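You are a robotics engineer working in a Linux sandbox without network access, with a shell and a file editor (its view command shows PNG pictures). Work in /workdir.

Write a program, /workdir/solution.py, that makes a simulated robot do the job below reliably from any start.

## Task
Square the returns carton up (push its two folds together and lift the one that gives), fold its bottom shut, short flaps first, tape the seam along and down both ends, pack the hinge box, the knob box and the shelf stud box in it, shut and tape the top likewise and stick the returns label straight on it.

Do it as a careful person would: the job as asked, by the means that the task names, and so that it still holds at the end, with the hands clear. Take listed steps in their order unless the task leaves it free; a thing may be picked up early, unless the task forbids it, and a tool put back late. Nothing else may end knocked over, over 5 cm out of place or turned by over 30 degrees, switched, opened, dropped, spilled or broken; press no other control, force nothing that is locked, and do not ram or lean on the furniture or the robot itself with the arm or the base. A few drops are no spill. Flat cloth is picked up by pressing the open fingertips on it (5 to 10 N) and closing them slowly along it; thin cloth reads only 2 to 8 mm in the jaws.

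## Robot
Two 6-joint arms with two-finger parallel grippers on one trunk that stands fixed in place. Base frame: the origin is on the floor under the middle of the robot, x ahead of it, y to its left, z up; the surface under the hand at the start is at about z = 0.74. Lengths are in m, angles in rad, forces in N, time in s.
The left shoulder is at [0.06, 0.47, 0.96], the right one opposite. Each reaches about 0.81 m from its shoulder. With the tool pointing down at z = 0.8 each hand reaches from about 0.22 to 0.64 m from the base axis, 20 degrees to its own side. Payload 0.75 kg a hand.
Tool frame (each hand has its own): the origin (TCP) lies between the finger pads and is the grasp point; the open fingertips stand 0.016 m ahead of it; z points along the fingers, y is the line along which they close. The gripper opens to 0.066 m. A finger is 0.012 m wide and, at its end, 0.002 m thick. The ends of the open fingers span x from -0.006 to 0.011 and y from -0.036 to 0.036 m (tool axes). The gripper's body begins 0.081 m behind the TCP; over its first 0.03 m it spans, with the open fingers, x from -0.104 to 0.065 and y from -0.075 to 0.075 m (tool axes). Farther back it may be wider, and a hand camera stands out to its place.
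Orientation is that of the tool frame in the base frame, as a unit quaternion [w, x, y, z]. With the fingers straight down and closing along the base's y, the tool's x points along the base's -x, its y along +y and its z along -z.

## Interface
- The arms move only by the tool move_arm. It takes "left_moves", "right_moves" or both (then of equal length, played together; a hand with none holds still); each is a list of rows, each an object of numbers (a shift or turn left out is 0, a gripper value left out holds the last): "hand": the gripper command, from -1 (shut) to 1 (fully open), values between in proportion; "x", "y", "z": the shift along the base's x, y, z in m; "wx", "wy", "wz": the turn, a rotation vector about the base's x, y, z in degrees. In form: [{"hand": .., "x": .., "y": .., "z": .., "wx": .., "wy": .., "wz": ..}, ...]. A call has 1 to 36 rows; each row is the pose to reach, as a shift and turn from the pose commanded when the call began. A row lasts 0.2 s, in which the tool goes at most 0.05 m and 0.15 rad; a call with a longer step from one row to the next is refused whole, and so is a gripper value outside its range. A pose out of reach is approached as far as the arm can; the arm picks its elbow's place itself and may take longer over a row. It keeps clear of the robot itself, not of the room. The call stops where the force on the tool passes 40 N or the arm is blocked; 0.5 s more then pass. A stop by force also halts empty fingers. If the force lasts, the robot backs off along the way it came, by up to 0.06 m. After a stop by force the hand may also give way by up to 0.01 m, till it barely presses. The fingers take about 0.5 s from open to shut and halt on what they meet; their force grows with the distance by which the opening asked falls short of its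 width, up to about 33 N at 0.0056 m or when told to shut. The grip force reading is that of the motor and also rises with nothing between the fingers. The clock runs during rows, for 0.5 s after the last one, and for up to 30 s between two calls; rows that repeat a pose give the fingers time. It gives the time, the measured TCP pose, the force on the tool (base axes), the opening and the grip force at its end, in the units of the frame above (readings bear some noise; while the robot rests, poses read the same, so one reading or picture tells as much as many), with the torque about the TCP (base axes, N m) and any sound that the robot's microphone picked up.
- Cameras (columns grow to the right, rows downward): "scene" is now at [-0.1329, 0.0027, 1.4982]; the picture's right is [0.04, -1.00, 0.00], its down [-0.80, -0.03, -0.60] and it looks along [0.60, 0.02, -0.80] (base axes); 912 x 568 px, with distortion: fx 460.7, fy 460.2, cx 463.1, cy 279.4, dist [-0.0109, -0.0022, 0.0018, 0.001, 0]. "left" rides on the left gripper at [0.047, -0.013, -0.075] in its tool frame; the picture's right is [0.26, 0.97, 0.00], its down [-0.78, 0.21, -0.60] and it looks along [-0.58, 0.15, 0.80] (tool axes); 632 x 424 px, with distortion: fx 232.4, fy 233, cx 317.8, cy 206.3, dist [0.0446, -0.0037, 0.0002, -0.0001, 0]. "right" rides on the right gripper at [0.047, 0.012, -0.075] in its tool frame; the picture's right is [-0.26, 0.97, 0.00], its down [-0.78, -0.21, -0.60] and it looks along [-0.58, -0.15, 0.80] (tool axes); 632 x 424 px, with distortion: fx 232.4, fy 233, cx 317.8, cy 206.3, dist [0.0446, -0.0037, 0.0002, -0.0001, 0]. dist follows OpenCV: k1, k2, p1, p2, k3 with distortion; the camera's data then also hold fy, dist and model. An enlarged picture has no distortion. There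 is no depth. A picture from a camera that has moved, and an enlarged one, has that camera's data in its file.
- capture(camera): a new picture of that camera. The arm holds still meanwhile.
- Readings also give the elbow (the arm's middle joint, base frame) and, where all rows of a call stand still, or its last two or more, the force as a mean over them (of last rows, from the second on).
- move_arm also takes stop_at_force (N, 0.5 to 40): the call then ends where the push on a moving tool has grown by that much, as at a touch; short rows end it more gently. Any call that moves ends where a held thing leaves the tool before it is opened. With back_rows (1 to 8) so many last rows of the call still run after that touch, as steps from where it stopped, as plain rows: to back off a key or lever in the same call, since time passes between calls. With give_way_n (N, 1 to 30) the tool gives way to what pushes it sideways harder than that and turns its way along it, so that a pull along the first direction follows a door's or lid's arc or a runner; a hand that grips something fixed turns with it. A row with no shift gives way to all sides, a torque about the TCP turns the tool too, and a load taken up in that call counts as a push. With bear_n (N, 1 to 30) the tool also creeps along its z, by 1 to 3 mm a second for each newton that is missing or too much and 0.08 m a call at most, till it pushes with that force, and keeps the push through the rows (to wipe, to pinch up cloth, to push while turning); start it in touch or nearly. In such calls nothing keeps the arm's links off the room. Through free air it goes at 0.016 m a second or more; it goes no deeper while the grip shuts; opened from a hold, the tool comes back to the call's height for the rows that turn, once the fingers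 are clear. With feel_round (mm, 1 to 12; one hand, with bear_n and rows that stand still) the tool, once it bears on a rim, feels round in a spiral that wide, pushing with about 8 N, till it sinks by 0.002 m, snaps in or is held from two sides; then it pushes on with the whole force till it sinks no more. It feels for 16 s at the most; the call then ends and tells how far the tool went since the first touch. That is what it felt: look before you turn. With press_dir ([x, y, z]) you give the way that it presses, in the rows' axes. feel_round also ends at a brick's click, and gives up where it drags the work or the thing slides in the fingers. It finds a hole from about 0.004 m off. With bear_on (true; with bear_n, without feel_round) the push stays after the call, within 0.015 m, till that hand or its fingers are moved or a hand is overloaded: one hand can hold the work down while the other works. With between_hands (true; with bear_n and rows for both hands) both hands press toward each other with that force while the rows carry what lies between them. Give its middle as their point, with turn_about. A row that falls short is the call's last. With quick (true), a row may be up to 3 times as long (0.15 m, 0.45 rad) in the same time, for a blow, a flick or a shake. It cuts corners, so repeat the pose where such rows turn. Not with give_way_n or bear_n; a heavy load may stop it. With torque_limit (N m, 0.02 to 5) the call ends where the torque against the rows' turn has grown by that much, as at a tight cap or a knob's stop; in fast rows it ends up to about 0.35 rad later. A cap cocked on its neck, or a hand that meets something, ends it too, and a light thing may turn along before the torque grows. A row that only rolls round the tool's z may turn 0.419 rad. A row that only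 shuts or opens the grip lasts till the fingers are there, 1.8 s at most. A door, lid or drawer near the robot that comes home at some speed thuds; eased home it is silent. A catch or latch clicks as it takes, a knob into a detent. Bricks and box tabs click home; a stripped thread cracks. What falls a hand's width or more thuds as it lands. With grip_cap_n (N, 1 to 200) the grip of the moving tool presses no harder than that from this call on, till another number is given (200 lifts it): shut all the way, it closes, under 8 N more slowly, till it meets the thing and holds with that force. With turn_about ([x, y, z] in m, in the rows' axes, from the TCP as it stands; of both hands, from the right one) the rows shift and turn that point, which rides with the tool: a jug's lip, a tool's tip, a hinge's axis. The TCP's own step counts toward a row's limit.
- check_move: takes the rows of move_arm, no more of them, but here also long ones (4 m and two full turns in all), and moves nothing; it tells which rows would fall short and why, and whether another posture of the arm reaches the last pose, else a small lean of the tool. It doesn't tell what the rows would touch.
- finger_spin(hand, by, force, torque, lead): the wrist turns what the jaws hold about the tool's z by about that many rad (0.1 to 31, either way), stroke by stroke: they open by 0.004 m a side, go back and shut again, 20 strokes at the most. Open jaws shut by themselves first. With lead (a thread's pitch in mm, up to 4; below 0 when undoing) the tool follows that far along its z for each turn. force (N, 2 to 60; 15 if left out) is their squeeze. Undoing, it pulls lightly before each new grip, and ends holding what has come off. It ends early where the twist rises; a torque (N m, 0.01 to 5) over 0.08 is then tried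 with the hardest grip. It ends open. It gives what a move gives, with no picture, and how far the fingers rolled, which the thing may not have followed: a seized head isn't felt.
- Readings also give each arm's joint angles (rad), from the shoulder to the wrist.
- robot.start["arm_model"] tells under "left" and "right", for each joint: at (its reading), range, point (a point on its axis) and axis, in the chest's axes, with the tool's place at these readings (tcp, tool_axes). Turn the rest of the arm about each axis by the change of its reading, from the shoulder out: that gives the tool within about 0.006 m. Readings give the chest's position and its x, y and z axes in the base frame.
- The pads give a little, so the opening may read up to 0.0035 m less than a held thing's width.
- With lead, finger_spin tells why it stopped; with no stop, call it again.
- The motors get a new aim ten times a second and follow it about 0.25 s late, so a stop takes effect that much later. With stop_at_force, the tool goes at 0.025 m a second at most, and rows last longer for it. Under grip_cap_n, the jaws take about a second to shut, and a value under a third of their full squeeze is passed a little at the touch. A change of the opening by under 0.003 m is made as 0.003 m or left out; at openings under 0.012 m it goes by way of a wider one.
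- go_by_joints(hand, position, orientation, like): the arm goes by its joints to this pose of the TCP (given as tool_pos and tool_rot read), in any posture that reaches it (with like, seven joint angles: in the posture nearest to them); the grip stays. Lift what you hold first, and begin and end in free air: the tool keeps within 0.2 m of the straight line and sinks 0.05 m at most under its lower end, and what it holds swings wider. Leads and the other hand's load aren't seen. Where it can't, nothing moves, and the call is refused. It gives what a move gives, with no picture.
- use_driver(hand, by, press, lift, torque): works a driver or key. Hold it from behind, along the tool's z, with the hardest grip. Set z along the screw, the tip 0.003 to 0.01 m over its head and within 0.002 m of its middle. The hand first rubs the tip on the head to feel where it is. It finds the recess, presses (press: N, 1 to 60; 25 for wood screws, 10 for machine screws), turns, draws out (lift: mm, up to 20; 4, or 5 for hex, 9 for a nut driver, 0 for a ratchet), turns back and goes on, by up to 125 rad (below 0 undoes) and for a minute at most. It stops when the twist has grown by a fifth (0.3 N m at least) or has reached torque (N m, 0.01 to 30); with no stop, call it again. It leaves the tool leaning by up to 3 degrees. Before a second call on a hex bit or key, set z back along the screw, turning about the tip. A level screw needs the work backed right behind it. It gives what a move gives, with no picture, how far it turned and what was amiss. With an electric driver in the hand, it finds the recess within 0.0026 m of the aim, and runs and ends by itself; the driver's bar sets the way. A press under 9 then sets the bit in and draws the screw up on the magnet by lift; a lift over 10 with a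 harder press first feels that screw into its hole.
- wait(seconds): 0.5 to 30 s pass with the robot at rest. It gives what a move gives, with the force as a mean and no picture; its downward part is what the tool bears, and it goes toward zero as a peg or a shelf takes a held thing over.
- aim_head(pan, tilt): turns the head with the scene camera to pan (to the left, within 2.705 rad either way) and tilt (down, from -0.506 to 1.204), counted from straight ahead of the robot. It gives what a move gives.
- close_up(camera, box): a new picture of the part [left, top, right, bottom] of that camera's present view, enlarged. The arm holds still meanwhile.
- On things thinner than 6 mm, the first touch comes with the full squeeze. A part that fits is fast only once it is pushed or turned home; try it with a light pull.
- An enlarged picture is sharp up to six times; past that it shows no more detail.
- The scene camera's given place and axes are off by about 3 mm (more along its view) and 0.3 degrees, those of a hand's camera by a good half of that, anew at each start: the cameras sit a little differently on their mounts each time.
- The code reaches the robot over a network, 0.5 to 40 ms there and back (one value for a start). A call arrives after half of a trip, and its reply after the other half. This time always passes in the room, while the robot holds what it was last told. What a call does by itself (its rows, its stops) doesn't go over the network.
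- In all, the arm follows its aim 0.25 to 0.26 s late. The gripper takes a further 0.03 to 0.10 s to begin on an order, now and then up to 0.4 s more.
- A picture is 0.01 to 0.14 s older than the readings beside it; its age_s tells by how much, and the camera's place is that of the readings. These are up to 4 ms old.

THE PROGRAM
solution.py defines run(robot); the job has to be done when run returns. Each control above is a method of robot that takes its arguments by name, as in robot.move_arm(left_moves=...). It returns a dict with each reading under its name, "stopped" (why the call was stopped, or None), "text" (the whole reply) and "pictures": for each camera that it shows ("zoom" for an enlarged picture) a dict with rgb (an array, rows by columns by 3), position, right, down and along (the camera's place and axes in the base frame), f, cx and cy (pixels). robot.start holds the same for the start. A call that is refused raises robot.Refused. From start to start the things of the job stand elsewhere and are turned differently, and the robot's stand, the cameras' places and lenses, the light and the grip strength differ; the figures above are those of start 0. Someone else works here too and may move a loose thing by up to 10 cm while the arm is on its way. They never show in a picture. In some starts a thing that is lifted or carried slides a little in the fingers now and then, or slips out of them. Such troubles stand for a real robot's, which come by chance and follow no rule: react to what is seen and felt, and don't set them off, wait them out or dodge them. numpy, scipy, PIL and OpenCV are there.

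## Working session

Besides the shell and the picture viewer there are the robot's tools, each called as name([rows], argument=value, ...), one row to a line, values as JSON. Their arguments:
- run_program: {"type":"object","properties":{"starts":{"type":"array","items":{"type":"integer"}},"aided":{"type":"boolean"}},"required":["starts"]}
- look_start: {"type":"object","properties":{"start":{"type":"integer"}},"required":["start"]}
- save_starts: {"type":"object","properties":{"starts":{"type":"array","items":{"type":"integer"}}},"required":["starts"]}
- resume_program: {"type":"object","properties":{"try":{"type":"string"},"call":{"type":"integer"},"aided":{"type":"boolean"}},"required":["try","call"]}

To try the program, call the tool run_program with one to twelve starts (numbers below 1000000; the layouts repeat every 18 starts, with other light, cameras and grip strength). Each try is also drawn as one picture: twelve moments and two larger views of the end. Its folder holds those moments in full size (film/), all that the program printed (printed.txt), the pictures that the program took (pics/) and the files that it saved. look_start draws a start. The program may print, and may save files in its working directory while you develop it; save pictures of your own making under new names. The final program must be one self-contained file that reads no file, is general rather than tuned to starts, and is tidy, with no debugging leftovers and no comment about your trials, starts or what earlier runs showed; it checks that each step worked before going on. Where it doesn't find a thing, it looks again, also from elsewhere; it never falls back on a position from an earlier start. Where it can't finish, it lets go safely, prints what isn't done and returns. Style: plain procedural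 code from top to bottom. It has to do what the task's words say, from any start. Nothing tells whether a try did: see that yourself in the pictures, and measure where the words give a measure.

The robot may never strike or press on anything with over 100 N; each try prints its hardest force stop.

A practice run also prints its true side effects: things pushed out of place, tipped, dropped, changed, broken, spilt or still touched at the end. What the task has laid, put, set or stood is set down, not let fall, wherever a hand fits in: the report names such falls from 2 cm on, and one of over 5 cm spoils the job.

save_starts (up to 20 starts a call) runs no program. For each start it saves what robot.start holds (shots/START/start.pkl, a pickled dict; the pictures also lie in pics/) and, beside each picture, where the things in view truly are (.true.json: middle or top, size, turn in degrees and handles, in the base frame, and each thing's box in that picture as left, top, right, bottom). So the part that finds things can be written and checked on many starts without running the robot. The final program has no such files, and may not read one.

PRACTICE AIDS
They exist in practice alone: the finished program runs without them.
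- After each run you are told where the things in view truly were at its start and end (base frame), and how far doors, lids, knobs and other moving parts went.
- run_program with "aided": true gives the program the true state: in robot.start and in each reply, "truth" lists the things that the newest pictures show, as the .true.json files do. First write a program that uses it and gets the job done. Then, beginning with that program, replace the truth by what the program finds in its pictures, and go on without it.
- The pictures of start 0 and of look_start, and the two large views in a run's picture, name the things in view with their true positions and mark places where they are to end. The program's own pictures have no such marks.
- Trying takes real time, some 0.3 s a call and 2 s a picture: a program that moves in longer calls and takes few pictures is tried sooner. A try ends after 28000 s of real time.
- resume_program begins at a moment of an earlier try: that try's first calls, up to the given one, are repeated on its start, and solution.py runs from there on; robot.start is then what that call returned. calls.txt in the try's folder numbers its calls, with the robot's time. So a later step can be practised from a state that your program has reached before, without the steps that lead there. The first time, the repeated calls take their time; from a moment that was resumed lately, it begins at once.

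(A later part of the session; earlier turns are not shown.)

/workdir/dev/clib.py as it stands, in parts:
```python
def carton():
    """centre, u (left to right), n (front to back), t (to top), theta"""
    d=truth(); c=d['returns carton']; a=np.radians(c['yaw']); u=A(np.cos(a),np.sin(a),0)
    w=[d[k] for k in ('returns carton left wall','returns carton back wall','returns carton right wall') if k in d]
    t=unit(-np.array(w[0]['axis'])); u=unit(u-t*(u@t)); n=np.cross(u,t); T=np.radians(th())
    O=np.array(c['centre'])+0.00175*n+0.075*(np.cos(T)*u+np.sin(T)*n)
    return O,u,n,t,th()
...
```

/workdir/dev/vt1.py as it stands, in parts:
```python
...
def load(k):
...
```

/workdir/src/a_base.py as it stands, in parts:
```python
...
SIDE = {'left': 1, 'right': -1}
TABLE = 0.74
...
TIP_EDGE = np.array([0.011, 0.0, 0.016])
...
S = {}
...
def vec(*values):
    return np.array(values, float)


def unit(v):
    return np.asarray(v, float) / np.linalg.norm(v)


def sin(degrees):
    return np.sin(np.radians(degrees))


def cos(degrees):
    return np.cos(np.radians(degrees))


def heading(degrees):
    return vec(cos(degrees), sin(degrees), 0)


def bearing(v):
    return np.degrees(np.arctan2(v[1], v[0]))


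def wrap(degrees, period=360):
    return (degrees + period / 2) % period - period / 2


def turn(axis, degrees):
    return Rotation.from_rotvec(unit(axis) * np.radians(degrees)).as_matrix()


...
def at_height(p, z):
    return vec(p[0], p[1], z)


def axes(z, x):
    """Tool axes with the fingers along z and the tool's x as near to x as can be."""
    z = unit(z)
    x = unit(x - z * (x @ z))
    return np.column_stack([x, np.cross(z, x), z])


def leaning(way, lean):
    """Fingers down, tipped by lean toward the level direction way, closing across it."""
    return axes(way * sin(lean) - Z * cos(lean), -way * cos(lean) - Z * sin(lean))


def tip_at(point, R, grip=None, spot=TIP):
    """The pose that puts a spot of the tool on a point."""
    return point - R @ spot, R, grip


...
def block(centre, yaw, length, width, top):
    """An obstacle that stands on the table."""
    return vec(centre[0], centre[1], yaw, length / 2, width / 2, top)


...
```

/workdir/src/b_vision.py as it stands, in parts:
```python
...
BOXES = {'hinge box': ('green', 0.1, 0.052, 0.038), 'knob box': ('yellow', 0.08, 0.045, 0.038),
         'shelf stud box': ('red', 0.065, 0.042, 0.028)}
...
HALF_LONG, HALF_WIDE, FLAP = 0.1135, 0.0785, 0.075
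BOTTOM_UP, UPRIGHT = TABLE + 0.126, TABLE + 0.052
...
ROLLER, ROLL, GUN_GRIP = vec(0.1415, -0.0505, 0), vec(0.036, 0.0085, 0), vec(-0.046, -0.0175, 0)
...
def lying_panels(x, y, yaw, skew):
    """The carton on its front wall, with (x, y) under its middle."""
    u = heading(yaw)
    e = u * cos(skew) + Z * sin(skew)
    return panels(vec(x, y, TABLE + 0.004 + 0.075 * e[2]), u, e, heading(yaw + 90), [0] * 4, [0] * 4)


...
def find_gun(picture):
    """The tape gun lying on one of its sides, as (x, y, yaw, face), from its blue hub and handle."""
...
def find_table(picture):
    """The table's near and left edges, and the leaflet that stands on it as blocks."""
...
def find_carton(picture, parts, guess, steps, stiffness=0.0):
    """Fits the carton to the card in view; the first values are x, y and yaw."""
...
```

```bash
cd /workdir && cat > src/c_poses.py <<'E'


# ------------------------------------------------------ poses for the steps
# Each function gives poses, or (left, right) pairs of them, for a carton whose middle is at O and whose seam
# has the heading yaw. The same poses serve to choose the places to work at and to do the work.

def dragging(F, yaw):
    """Shut fingertips on the flat carton."""
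    u = heading(yaw)
    return (tip_at(F - u * 0.11, leaning(heading(yaw * 0.5 - 25), 45), -1, TIP_EDGE),
            tip_at(F + u * 0.11, leaning(heading(yaw * 0.5 + 105), 30), -1, TIP_EDGE))


def at_folds(F, yaw, gap, skew=0):
    """Open fingertips against the two folds of the lying carton, whose walls stand at skew."""
    u, share = heading(yaw), max(skew - 25, 0) / 65
    return (tip_at(F - u * (0.185 + gap), leaning(u, 45 + 5 * share), 1),
            tip_at(F + u * (0.035 + gap + 0.15 * cos(skew)) + Z * 0.15 * sin(skew), leaning(-u, 30 + 25 * share), 1))


def on_flap(hinge, yaw, rise, grip):
    """Pinches a flap that points from its hinge toward the robot, risen by some degrees."""
    along = Z * sin(rise) - heading(yaw + 90) * cos(rise)
    return hinge + along * 0.055, axes(-along, heading(yaw)), grip


def standing_up(O, skew):
    """Carries the upper bottom flap of the lying tube up and over, so that it comes to stand around O."""
    height = 0.15 * sin(skew)
    feet = at_height(O, TABLE) - X * height / 2 - Y * 0.04 * cos(skew)
    radius, last = np.hypot(0.175, height), np.degrees(np.arctan2(0.175, -height))
    return [on_flap(feet + (Z * sin(a) - X * cos(a)) * radius, -90, rise, -1)
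            for a, rise in zip(np.linspace(75, last, 5), np.linspace(75, 88, 5))]


def short_flap_pinch(O, yaw, skew, lean, grip):
    u, e = heading(yaw), heading(yaw + skew)
    pair = []
    for s in (-1, 1):
        along = Z * cos(lean) + np.cross(e, Z) * s * sin(lean)
        R = turn(np.cross(along, e), 22) @ axes(-along, -e)
        pair.append((O + u * s * 0.1115 - e * 0.015 + Z * 0.048 + along * 0.057, R, grip))
    return pair


def folding(O, way, half, angle, radius, lean):
    """Open fingers on the backs of two facing flaps that stand at an angle; way runs from the left to the right one."""
    spot = vec(-0.006 + 0.017 * np.clip((angle - 30) / 50, 0, 1), 0, 0.016)
    return [tip_at(O + Z * 0.05 - inward * half + (inward * sin(angle) + Z * cos(angle)) * radius
                   + (Z * sin(angle) - inward * cos(angle)) * 0.0035, leaning(inward, lean), 1, spot)
            for inward in (way, -way)]


def short_bottom_folds(O, yaw):
    return [folding(O - Z * 0.002, heading(yaw), 0.11, *stage) for stage in (
        (-25, 0.062, 38), (15, 0.062, 38), (35, 0.06, 38), (55, 0.055, 38), (75, 0.05, 38), (110, 0.042, 38),
        (135, 0.04, 34), (178, 0.042, 22))]


def long_bottom_folds(O, yaw):
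    return [folding(O, heading(yaw - 90), 0.075, angle, radius, 45 + angle / 10) for angle, radius in (
        (-40, 0.064), (0, 0.064), (20, 0.062), (35, 0.06), (50, 0.056), (65, 0.052), (80, 0.048), (95, 0.045),
        (105, 0.045))]


def turning(O, yaw, contact, gap):
    """Shut fingertips at facing spots of the walls; contact is the left one in the carton's axes."""
    normal = yaw + (90 if abs(contact[1]) == HALF_WIDE else 90 - 90 * np.sign(contact[0]))
    spot = turn(Z, yaw) @ vec(*contact, 0) + heading(normal) * gap + Z * (0.008 if O[2] == UPRIGHT else -0.012)
    back = normal + np.clip(wrap(100 - normal), -66, 66), normal + np.clip(wrap(68 - normal), -66, 66)
    return (tip_at(O + spot, leaning(-heading(back[0]), 50), -1),
            tip_at(O - spot * vec(1, 1, -1), leaning(heading(back[1]), 50), -1))


def stroke(start, yaw, end, by, gap=0.0):
    """Turns the carton by up to a quarter turn, and shifts it; the first and last pairs stand off the walls."""
    contacts = (((-0.078, HALF_WIDE), (HALF_LONG, 0.045)) if by > 0 else ((0.078, HALF_WIDE), (-HALF_LONG, 0.045)))
    contact, yaw = min(((contact, yaw + half) for contact in contacts for half in (0, 180)),
                       key=lambda c: abs(wrap(bearing(c[0]) + c[1] + by / 2 - 90)))
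    return ([turning(start, yaw, contact, 0.035)]
            + [turning(start + (end - start) * k, yaw + by * k, contact, gap) for k in np.linspace(0, 1, 7)]
            + [turning(end, yaw + by, contact, 0.035)])


def lid(O):
    """The middle of the carton's shut upper face."""
    return O + Z * 0.055


def on_lid(O, yaw, along, across, above, hand, grip):
    """Fingertips on the shut long flaps, reaching in from the hand's side."""
    n = heading(yaw + 90)
    return tip_at(lid(O) + heading(yaw) * along + n * across + Z * above, leaning(-n * SIDE[hand], 58), grip, TIP_EDGE)


def gun_axes(yaw, tilt):
    nose = heading(yaw) * cos(tilt) - Z * sin(tilt)
    top = heading(yaw) * sin(tilt) + Z * cos(tilt)
    return np.column_stack([nose, top, np.cross(nose, top)])


def holding_gun(point, R, spot=ROLLER):
    """The right hand's pose that gives the gun the axes R and puts a spot of it on a point."""
    offset, in_hand = S.get('gun in hand', (vec(-0.044, 0.0175, -0.007), np.diag([-1.0, 1, -1])))
    return tip_at(point, R @ in_hand.T, -1, offset + in_hand @ spot)


def taping(O, yaw, along, above):
    """The gun, nose down, with its roller's axle this far along the seam and over the lid."""
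    return holding_gun(lid(O) + heading(yaw) * along + Z * above, gun_axes(yaw, 87))


def rolling_over(O, yaw, roll, gap, pitch):
    """The left fingertips are the pivot; the open right hand rolls the carton by the other long wall."""
    n, up = heading(yaw + 90), Z * cos(roll) + heading(yaw) * sin(roll)
    R = axes(n * cos(pitch) - up * sin(pitch), -up * cos(pitch) - n * sin(pitch))
    return (tip_at(O + n * (HALF_WIDE + gap), leaning(heading(yaw * 0.5 - 80), 62), -1),
            tip_at(O - n * (HALF_WIDE + gap), R, 1, vec(0.002, 0, 0.016)))


def flipping(start, end, yaw):
    high = at_height(start, 0.937), at_height(end, 0.937)
    return ([rolling_over(start, yaw, 180, 0, -15), rolling_over(high[0], yaw, 180, 0, 0)]
            + [rolling_over(high[0] + (high[1] - high[0]) * k, yaw, 180 - 180 * k, 0, 0) for k in np.linspace(0.1, 1, 10)]
            + [rolling_over(end + Z * 0.02, yaw, 0, 0, 25), rolling_over(end, yaw, 0, 0, 27)])


def beside(O, yaw, across, z, lean):
    """Open fingertips at both sides of the seam."""
    n = heading(yaw + 90)
    return [tip_at(at_height(O, z) + n * s * across, leaning(-n * s, lean), 1) for s in (1, -1)]


def spreading(O, yaw):
    return [beside(O, yaw, *stage) for stage in (
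        (0.04, 0.95, 42), (0.04, 0.895, 42), (0.09, 0.89, 40), (0.115, 0.87, 35), (0.12, 0.845, 32), (0.117, 0.822, 30))]


def in_carton(O, yaw, along, z, grip):
    """The left fingertips inside the open carton, closing along the seam."""
    n = heading(yaw + 90)
    return tip_at(at_height(O, z) + heading(yaw) * along - n * 0.02, leaning(-n, 14), grip)


def short_top_folds(O, yaw):
    """Shut fingertips reach in from the sides: the left behind the near flap, the right behind the far one."""
    u = heading(yaw)
    return [[tip_at(O + Z * 0.0475 - inward * 0.11 + (inward * sin(angle) + Z * cos(angle)) * radius
                    + (Z * sin(angle) - inward * cos(angle)) * 0.006, leaning(heading(yaw + way), lean), -1)
             for inward, way in ((u, -65), (-u, 82))] for angle, radius, lean in (
        (-30, 0.06, 45), (0, 0.06, 45), (20, 0.06, 42), (40, 0.06, 38), (60, 0.06, 35), (80, 0.055, 32),
        (100, 0.05, 28), (120, 0.047, 24), (140, 0.045, 20), (160, 0.045, 20))]


def long_top_folds(O, yaw):
    """From under the spread flaps up and over."""
    return ([beside(O, yaw, *stage) for stage in ((0.175, 0.852, 55), (0.135, 0.86, 55), (0.11, 0.89, 55))]
            + [folding(O + Z * 0.0015, heading(yaw - 90), 0.075, angle, 0.06 if angle < 70 else 0.05, 55)
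               for angle in (0, 20, 40, 60, 80, 95, 105)])


def holding_label(point, yaw, pitch, grip):
    """The left hand, closing up and down, with its fingers pitched down along the heading yaw."""
    z = heading(yaw) * cos(pitch) - Z * sin(pitch)
    return point, axes(z, heading(yaw + 90)), grip


def label_spot(O, yaw):
    return lid(O) + heading(yaw + 90) * 0.03


def dabbing(point, yaw):
    return tip_at(point, leaning(heading(yaw + 90), 30), -1, TIP_EDGE)
E
python3 - <<'E'
exec(open('/workdir/src/a_base.py').read()+open('/workdir/src/b_vision.py').read()+open('/workdir/src/c_poses.py').read())
np.set_printoptions(precision=3,suppress=True,linewidth=190)
# compare with tested poses
def frame(z, y):
    z = unit(z); y = unit(np.asarray(y, float) - z * np.dot(y, z)); return np.column_stack([np.cross(y, z), y, z])
p=np.radians(25); d=heading(10); print(np.abs(frame(d*np.cos(p)-Z*np.sin(p),(d*np.sin(p)+Z*np.cos(p)))-holding_label(X,10,25,0)[1]).max())
print(holding_gun(vec(0,0,0.769),np.eye(3),spot=np.zeros(3)))
print(short_flap_pinch(vec(.4,0,.866),-90,90,5,0)[0])
E
```

```text
1.1102230246251565e-16
(array([-0.044, -0.018,  0.762]), array([[-1.,  0.,  0.],
       [ 0.,  1.,  0.],
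       [ 0.,  0., -1.]]), -1)
(array([0.385, 0.116, 0.971]), array([[-0.927,  0.   , -0.375],
       [ 0.033,  0.996, -0.081],
       [ 0.373, -0.087, -0.924]]), 0)
```

```bash
cd /workdir && sed -i 's/R = turn(np.cross(along, e), 22)/R = turn(np.cross(e, along), 22)/' src/c_poses.py && cat > dev/mklay.py <<'E'
from vt1 import *
LF={9:(.52,-.27,-2),10:(.64,-.26,0),11:(.66,-.22,0),12:(.69,-.35,8),13:(.62,-.28,0),14:(.63,-.2,0),15:(.75,.05,8),16:(.62,-.27,-5),17:(.73,-.17,-8.5)}
L={}
for k in range(18):
    p,d=load(k+18 if k<9 else k); S['near edge'],S['left edge'],b=find_table(p)
    if k>=9:
        x,y,yaw=LF[k]; b=[block(vec(x,y,0)+heading(yaw)*(0.1+back),yaw,0.2,0.45,TABLE+top) for back,top in ((0,0.06),(0.02,0.13),(0.045,0.2),(0.07,0.27))]
    g=find_gun(p) if 'blue tape gun' not in d else (*d['blue tape gun']['centre'][:2],d['blue tape gun']['yaw'],1)
    v,m=find_carton(p,lambda x,y,yaw:lying_panels(x,y,yaw,2),(0.42,-0.2,-90),(0.01,0.01,4))
    lab=d.get('returns label'); lab=(vec(*lab['centre']),lab['yaw']+90) if lab else (vec(.575,.046,.815),10)
    L[k]=dict(near=S['near edge'],left=S['left edge'],leaflet=b,gun=g,flat=v,label=lab,boxes={n:(vec(*d[n]['centre']),wrap(d[n]['yaw'],180)) for n in BOXES})
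    print(k,np.round(g,3) if g else None,v,lab)
pickle.dump(L,open('dev/layouts.pkl','wb'))
E
python3 dev/mklay.py | tail -9
```

```text
9 [  0.356  -0.654 -11.929   1.   ] [  0.305  -0.321 -89.004] (array([0.365, 0.119, 0.815]), 36.0)
10 [ 0.398 -0.588  9.624  1.   ] [   0.378   -0.232 -110.598] (array([0.47 , 0.125, 0.815]), 0.0)
11 [ 0.495 -0.563 30.684  1.   ] [  0.389  -0.212 -96.506] (array([0.587, 0.115, 0.815]), 11.0)
12 [ 0.494 -0.665  3.     1.   ] [   0.484   -0.334 -109.26 ] (array([0.578, 0.049, 0.815]), 10.0)
13 [ 0.386 -0.578 11.71   1.   ] [  0.359  -0.241 -89.529] (array([0.47 , 0.125, 0.815]), 0.0)
14 [ 0.391 -0.536 14.407  1.   ] [   0.394   -0.219 -122.447] (array([0.47 , 0.175, 0.815]), 0.0)
15 [  0.523  -0.459 -14.156   1.   ] [  0.483  -0.118 -93.604] (array([0.54 , 0.332, 0.815]), 10.0)
16 [ 0.389 -0.472 13.092  1.   ] [  0.373  -0.202 -82.865] (array([0.535, 0.127, 0.815]), -8.0)
17 [ 0.525 -0.52  22.     1.   ] [  0.476  -0.264 -59.209] (array([0.635, 0.173, 0.815]), 2.0)
```

```bash
cd /workdir && ls && ls src dev && cat src/a_base.py
```

```text
__pycache__
b.sh
dev
m.png
m2.png
p.sh
pics
runs
shots
solution.py
src
start0
t1.py
tools
dev:
clib.py
e1.py
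e10.py
e11.py
e12.py
e13.py
e14.py
e15.py
e16.py
e17.py
e18.py
e19.py
e2.py
e20.py
e21.py
e22.py
e23.py
e24.py
e25.py
e26.py
e27.py
e28.py
e29.py
e3.py
e30.py
e31.py
e32.py
e33.py
e34.py
e35.py
e36.py
e37.py
e38.py
e39.py
e4.py
e40.py
e41.py
e42.py
e43.py
e44.py
e45.py
e46.py
e5.py
e6.py
e7.py
e8.py
e9.py
g1.py
g2.py
g3.py
g4.py
g5.py
glib.py
harness.py
kin.py
layouts.pkl
lib0.py
mklay.py
s1.py
vt1.py
vt2.py

src:
a_base.py
b_vision.py
c_poses.py
"""Squares up, packs, tapes and labels a returns carton with two arms.

Lengths are in metres and angles in degrees, joint angles in radians. A pose is
(TCP position, tool axes as columns, gripper command or None). For the carton,
u runs along its seam and n points to the left of u. A step that cannot go on
raises RuntimeError; run() then lets go and prints what is left undone.
"""
import cv2
import numpy as np
from scipy.optimize import minimize
from scipy.spatial.transform import Rotation

X, Y, Z = np.eye(3)
FLAT = np.array([1.0, 1.0, 0.0])
HANDS = ('left', 'right')
SIDE = {'left': 1, 'right': -1}
TABLE = 0.74

# The arm: upper arm, forearm, wrist to TCP, and the bend in the upper arm.
UPPER, FORE, TOOL, BEND = 0.3059, 0.3, 0.2, 0.1974
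TIP = np.array([0.0, 0.0, 0.016])
TIP_EDGE = np.array([0.011, 0.0, 0.016])
GRIPPER = np.array(
    [(x, s * y, z) for s in (1, -1) for x, y, z in (
        (0.03, 0.075, -0.081), (-0.03, 0.075, -0.081), (0.03, 0.075, -0.105), (-0.03, 0.075, -0.105),
        (0.065, 0.025, -0.075), (-0.104, 0.022, -0.081), (-0.12, 0.022, -0.14), (-0.065, 0.022, -0.1),
        (0.04, 0.04, -0.16), (0.04, 0.04, -0.23), (-0.04, 0.04, -0.23))])
FINGERS = np.array(
    [(x, s * y, z) for s in (1, -1) for x, y, z in (
        (0.002, 0.003, 0.016), (0.002, 0.01, -0.02), (0.025, 0.018, -0.055), (-0.025, 0.018, -0.055))])

# The robot, its last readings, the commanded poses and all that has been seen.
S = {}


# ---------------------------------------------------------------- geometry

def vec(*values):
    return np.array(values, float)


def unit(v):
    return np.asarray(v, float) / np.linalg.norm(v)


def sin(degrees):
    return np.sin(np.radians(degrees))


def cos(degrees):
    return np.cos(np.radians(degrees))


def heading(degrees):
    return vec(cos(degrees), sin(degrees), 0)


def bearing(v):
    return np.degrees(np.arctan2(v[1], v[0]))


def wrap(degrees, period=360):
    return (degrees + period / 2) % period - period / 2


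def turn(axis, degrees):
    return Rotation.from_rotvec(unit(axis) * np.radians(degrees)).as_matrix()


def turn_between(a, b):
    """Rotation vector (radians) that takes axes a to axes b."""
    return Rotation.from_matrix(b @ a.T).as_rotvec()


def part_turn(a, b, share):
    return Rotation.from_rotvec(turn_between(a, b) * share).as_matrix() @ a


def at_height(p, z):
    return vec(p[0], p[1], z)


def axes(z, x):
    """Tool axes with the fingers along z and the tool's x as near to x as can be."""
    z = unit(z)
    x = unit(x - z * (x @ z))
    return np.column_stack([x, np.cross(z, x), z])


def leaning(way, lean):
    """Fingers down, tipped by lean toward the level direction way, closing across it."""
    return axes(way * sin(lean) - Z * cos(lean), -way * cos(lean) - Z * sin(lean))


def tip_at(point, R, grip=None, spot=TIP):
    """The pose that puts a spot of the tool on a point."""
    return point - R @ spot, R, grip


def shifted(pose, by):
    return pose[0] + by, pose[1], pose[2]


def gripping(pose, grip):
    return pose[0], pose[1], grip


def jaws(width):
    """Gripper command for an opening."""
    return float(np.clip(width / 0.033 - 1, -1, 1))


# ------------------------------------------------- kinematics and clearance

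def shoulder(hand):
    return vec(0.06, 0.47 * SIDE[hand], 0.96)


def joints(hand, P, R):
    """Azimuth, the slopes of upper arm and forearm and the three wrist angles; and the wrist's distance."""
    wrist = P - TOOL * R[..., 2] - shoulder(hand)
    reach = np.linalg.norm(wrist, axis=-1)
    d = np.clip(reach, 0.05, UPPER + FORE - 1e-4)
    azimuth = np.arctan2(wrist[..., 1], wrist[..., 0])
    slope = np.arctan2(np.hypot(wrist[..., 0], wrist[..., 1]), wrist[..., 2])
    upper = slope - np.arccos((UPPER ** 2 + d * d - FORE ** 2) / (2 * UPPER * d))
    fore = slope + np.arccos((FORE ** 2 + d * d - UPPER ** 2) / (2 * FORE * d))
    base = Rotation.from_euler('ZY', np.stack([azimuth, fore], -1).reshape(-1, 2)).as_matrix()
    M = np.swapaxes(base.reshape(azimuth.shape + (3, 3)), -1, -2) @ R
    return np.stack([azimuth, upper, fore, np.arctan2(M[..., 1, 2], M[..., 0, 2]),
                     np.arccos(np.clip(M[..., 2, 2], -1, 1)), np.arctan2(M[..., 2, 1], -M[..., 2, 0])], -1), reach


def tool_pose(hand, q):
    R = Rotation.from_euler('ZY', q[[0, 2]]).as_matrix() @ Rotation.from_euler('ZYZ', q[3:]).as_matrix()
    out = UPPER * np.sin(q[1]) + FORE * np.sin(q[2])
    up = UPPER * np.cos(q[1]) + FORE * np.cos(q[2])
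    return shoulder(hand) + vec(out * np.cos(q[0]), out * np.sin(q[0]), up) + TOOL * R[:, 2], R, None


def block(centre, yaw, length, width, top):
    """An obstacle that stands on the table."""
    return vec(centre[0], centre[1], yaw, length / 2, width / 2, top)


def distance(points, blocks):
    """Distance of each point from the nearest block, below zero inside."""
    nearest = np.full(points.shape[:-1], 1.0)
    for x, y, yaw, a, b, top in blocks:
        dx, dy = points[..., 0] - x, points[..., 1] - y
        gaps = np.stack([np.abs(dx * cos(yaw) + dy * sin(yaw)) - a,
                         np.abs(dy * cos(yaw) - dx * sin(yaw)) - b, points[..., 2] - top])
        nearest = np.minimum(nearest, np.sqrt((np.maximum(gaps, 0) ** 2).sum(0)) + np.minimum(gaps.max(0), 0))
    return nearest


def obstacles(*but):
    return [b for name, blocks in S['blocks'].items() if name not in but for b in blocks]


def hand_points(poses, load=()):
    """Points on the gripper, and on what it holds, for each pose."""
    clouds = []
    for p, R, grip in poses:
        fingers = FINGERS + np.sign(FINGERS) * Y * 0.0165 * (1 + (1 if grip is None else grip))
        clouds.append(p + np.vstack([GRIPPER, fingers, np.reshape(load, (-1, 3))]) @ R.T)
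    return np.array(clouds)


def ease(hand, poses, blocks=(), shifts=np.zeros((1, 3)), load=()):
    """Least margin of the poses to the arm's limits and to the blocks, for each shift of them all."""
    P = np.array([pose[0] for pose in poses]) + shifts[:, None]
    q, reach = joints(hand, P, np.array([pose[1] for pose in poses]))
    margins = [UPPER + FORE - 0.003 - reach, reach - 0.2, 0.15 * (3.0 - np.abs(q[..., 3])),
               0.15 * (3.0 - np.abs(q[..., 5])), 0.15 * (2.17 - q[..., 4]), 0.15 * (q[..., 4] - 0.15),
               0.15 * (1.21 + BEND - q[..., 1]),
               distance(hand_points(poses, load) + shifts[:, None, None], blocks).min(-1)]
    return np.min(margins, axis=(0, 2))


def ease_both(pairs, blocks=(), shifts=np.zeros((1, 3))):
    return np.minimum(*[ease(hand, [pair[i] for pair in pairs], blocks, shifts) for i, hand in enumerate(HANDS)])


# ------------------------------------------------------------------ motion

def call(control, **arguments):
    robot = S['robot']
    try:
        reply = getattr(robot, control)(**arguments)
    except robot.Refused as refusal:
        raise RuntimeError('the robot refused %s: %s' % (control, refusal))
    if 'left_tool_pos' in reply:
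        S['reading'] = reply
    return reply


def measured(hand):
    w, x, y, z = S['reading'][hand + '_tool_rot']
    return vec(*S['reading'][hand + '_tool_pos']), Rotation.from_quat([x, y, z, w]).as_matrix(), None


def opening(hand):
    return S['reading'][hand + '_opening']


def aim(hand, by=(0, 0, 0), grip=None):
    """The pose that the hand was last sent to, without its trim, shifted by some."""
    (p, R), (dp, dR) = S['command'][hand], S['trim'][hand]
    return p - dp + by, dR.T @ R, grip


def lag(hand):
    return S['command'][hand][0] - measured(hand)[0]


def move(left=None, right=None, speed=0.2, spin=40, **options):
    """Takes the hands through their poses in straight lines, in step. False if the robot stopped short."""
    ways = {hand: way if isinstance(way, list) else [way] for hand, way in zip(HANDS, (left, right)) if way}
    rows = {hand: [] for hand in ways}
    last = {hand: S['command'][hand] for hand in ways}
    for i in range(max(map(len, ways.values()))):
        goals = {}
        for hand, way in ways.items():
            p, R, grip = way[min(i, len(way) - 1)]
            goals[hand] = p + S['trim'][hand][0], S['trim'][hand][1] @ R, grip
        steps = max(1, int(np.ceil(5 * max(
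            max(np.linalg.norm(p - last[hand][0]) / speed,
                np.degrees(np.linalg.norm(turn_between(last[hand][1], R))) / spin)
            for hand, (p, R, _) in goals.items()) - 1e-6)))
        for hand, (p, R, grip) in goals.items():
            p0, R0 = last[hand]
            rows[hand] += [(p0 + (p - p0) * k / steps, part_turn(R0, R, k / steps), grip) for k in range(1, steps + 1)]
            last[hand] = p, R
    for first in range(0, max(map(len, rows.values())), 36):
        arguments = {}
        for hand in ways:
            p0, R0 = S['command'][hand]
            arguments[hand + '_moves'] = [
                dict(zip(('x', 'y', 'z', 'wx', 'wy', 'wz'), np.r_[p - p0, np.degrees(turn_between(R0, R))].tolist()),
                     **({} if grip is None else {'hand': float(grip)}))
                for p, R, grip in rows[hand][first:first + 36]]
        reply = call('move_arm', **arguments, **options)
        if reply['stopped'] or 'short by' in reply['text']:
            for hand in HANDS if reply['stopped'] else ways:
                S['command'][hand] = measured(hand)[:2]
                S['trim'][hand] = np.zeros(3), np.eye(3)
            return False
        for hand in ways:
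            S['command'][hand] = rows[hand][first:first + 36][-1][:2]
    return True


def move_both(pairs, **options):
    return move([pair[0] for pair in pairs], [pair[1] for pair in pairs], **options)


def nudge(hands, by, **options):
    return move(**{hand: aim(hand, by) for hand in hands}, **options)


def grip(hands, command, force=200):
    return move(**{hand: [aim(hand, grip=command)] * 5 for hand in hands}, grip_cap_n=force)


def retrim(hand, dp, dR=np.eye(3)):
    """Adds to the offset that the hand's later poses get, and gives the pose to send it to anew."""
    goal = aim(hand)
    S['trim'][hand] = S['trim'][hand][0] + dp, dR @ S['trim'][hand][1]
    return goal


def settle(hands):
    """Trims the command until the soft arm reads where it was sent."""
    for _ in range(2):
        goals = {}
        for hand in hands:
            (p, R, _), (at, has, _) = aim(hand), measured(hand)
            if np.linalg.norm(p - at) > 0.003 or np.linalg.norm(turn_between(has, R)) > 0.03:
                goals[hand] = retrim(hand, np.clip(p - at, -0.035, 0.035), R @ has.T)
        if not goals:
            return
        move(**goals)


def swing(hand, start, end):
    """Poses from start to end with all joints turning evenly."""
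    a, b = joints(hand, *start[:2])[0], joints(hand, *end[:2])[0]
    poses = [tool_pose(hand, a + (b - a) * share) for share in np.linspace(0, 1, 81)]
    kept = [start]
    for pose, ahead in zip(poses[1:], poses[2:]):
        if (np.linalg.norm(ahead[0] - kept[-1][0]) > 0.04
                or np.linalg.norm(turn_between(kept[-1][1], ahead[1])) > 0.139):
            kept.append(pose)
    return kept[1:] + [end]


def raised(hand, pose, by):
    """The pose lifted, and drawn in toward the shoulder as far as the reach demands."""
    wrist = pose[0] + Z * by - TOOL * pose[1][:, 2] - shoulder(hand)
    excess = np.hypot(*wrist[:2]) - np.sqrt(max(0.598 ** 2 - wrist[2] ** 2, 0.04))
    return shifted(pose, Z * by - unit(wrist * FLAT) * max(excess, 0)) if by else pose


def route(hand, goal):
    """A way to the goal over all obstacles: up as far as needed, across and down."""
    start, load = aim(hand), S['load'][hand]
    blocks = obstacles() + [block(X, 0, 4, 4, TABLE)]
    room = lambda poses: distance(hand_points(poses, load), blocks).min()
    wanted = min(0.03, room([start]) - 0.002, room([goal]) - 0.002)
    best = None
    for up, down in sorted(((a, b) for a in (0, 0.05, 0.1, 0.16, 0.24) for b in (0, 0.05, 0.1, 0.16, 0.24)), key=sum):
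        stations = [start, raised(hand, start, up), raised(hand, goal, down), goal]
        way = [pose for a, b in zip(stations, stations[1:]) if a is not b for pose in swing(hand, a, b)]
        clear = room(way)
        if best is None or clear > best[0] + 0.002:
            best = clear, way
        if clear >= wanted:
            break
    return [gripping(pose, goal[2]) for pose in best[1]]


def travel(left=None, right=None, exact=True):
    """Brings the hands to poses in free air."""
    goals = {hand: goal for hand, goal in zip(HANDS, (left, right)) if goal}
    for hand in goals:
        S['trim'][hand] = np.zeros(3), np.eye(3)
    if not move(**{hand: route(hand, goal) for hand, goal in goals.items()}, speed=0.24, spin=42):
        raise RuntimeError('an arm was stopped on its way')
    if exact:
        settle(goals)


def rest_pose(hand):
    out = heading(35 * SIDE[hand])
    return at_height(shoulder(hand) + out * 0.27, 1.03), leaning(out, 0), 1


def stand_clear(hands=HANDS):
    travel(**{hand: rest_pose(hand) for hand in hands}, exact=False)


def press(hands, way, depth, most=0.07):
    """Advances the hands from free air until each is held back by depth. False if one meets nothing."""
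    nudge(hands, way * 0.008, speed=0.05)
    free = {hand: lag(hand) @ way for hand in hands}
    for _ in range(int(most / 0.006)):
        steps = {}
        for hand in hands:
            held = lag(hand) @ way - free[hand]
            if held < depth - 0.002:
                steps[hand] = aim(hand, way * (depth - held if held > 0.003 else max(depth, 0.006)))
                most -= (steps[hand][0] - aim(hand)[0]) @ way / len(hands)
        if not steps:
            return True
        if most < 0 or not move(**steps, speed=0.05):
            break
    return False


def start_up(robot):
    S.update(robot=robot, reading=robot.start, load={hand: () for hand in HANDS})
    S['command'] = {hand: measured(hand)[:2] for hand in HANDS}
    S['trim'] = {hand: (np.zeros(3), np.eye(3)) for hand in HANDS}
    S['blocks'] = {'robot': [block((-0.1, 0), 0, 0.57, 1.4, 0.83)]
                   + [block(shoulder(hand), 0, 0.14, 0.14, 1.0) for hand in HANDS]}
```

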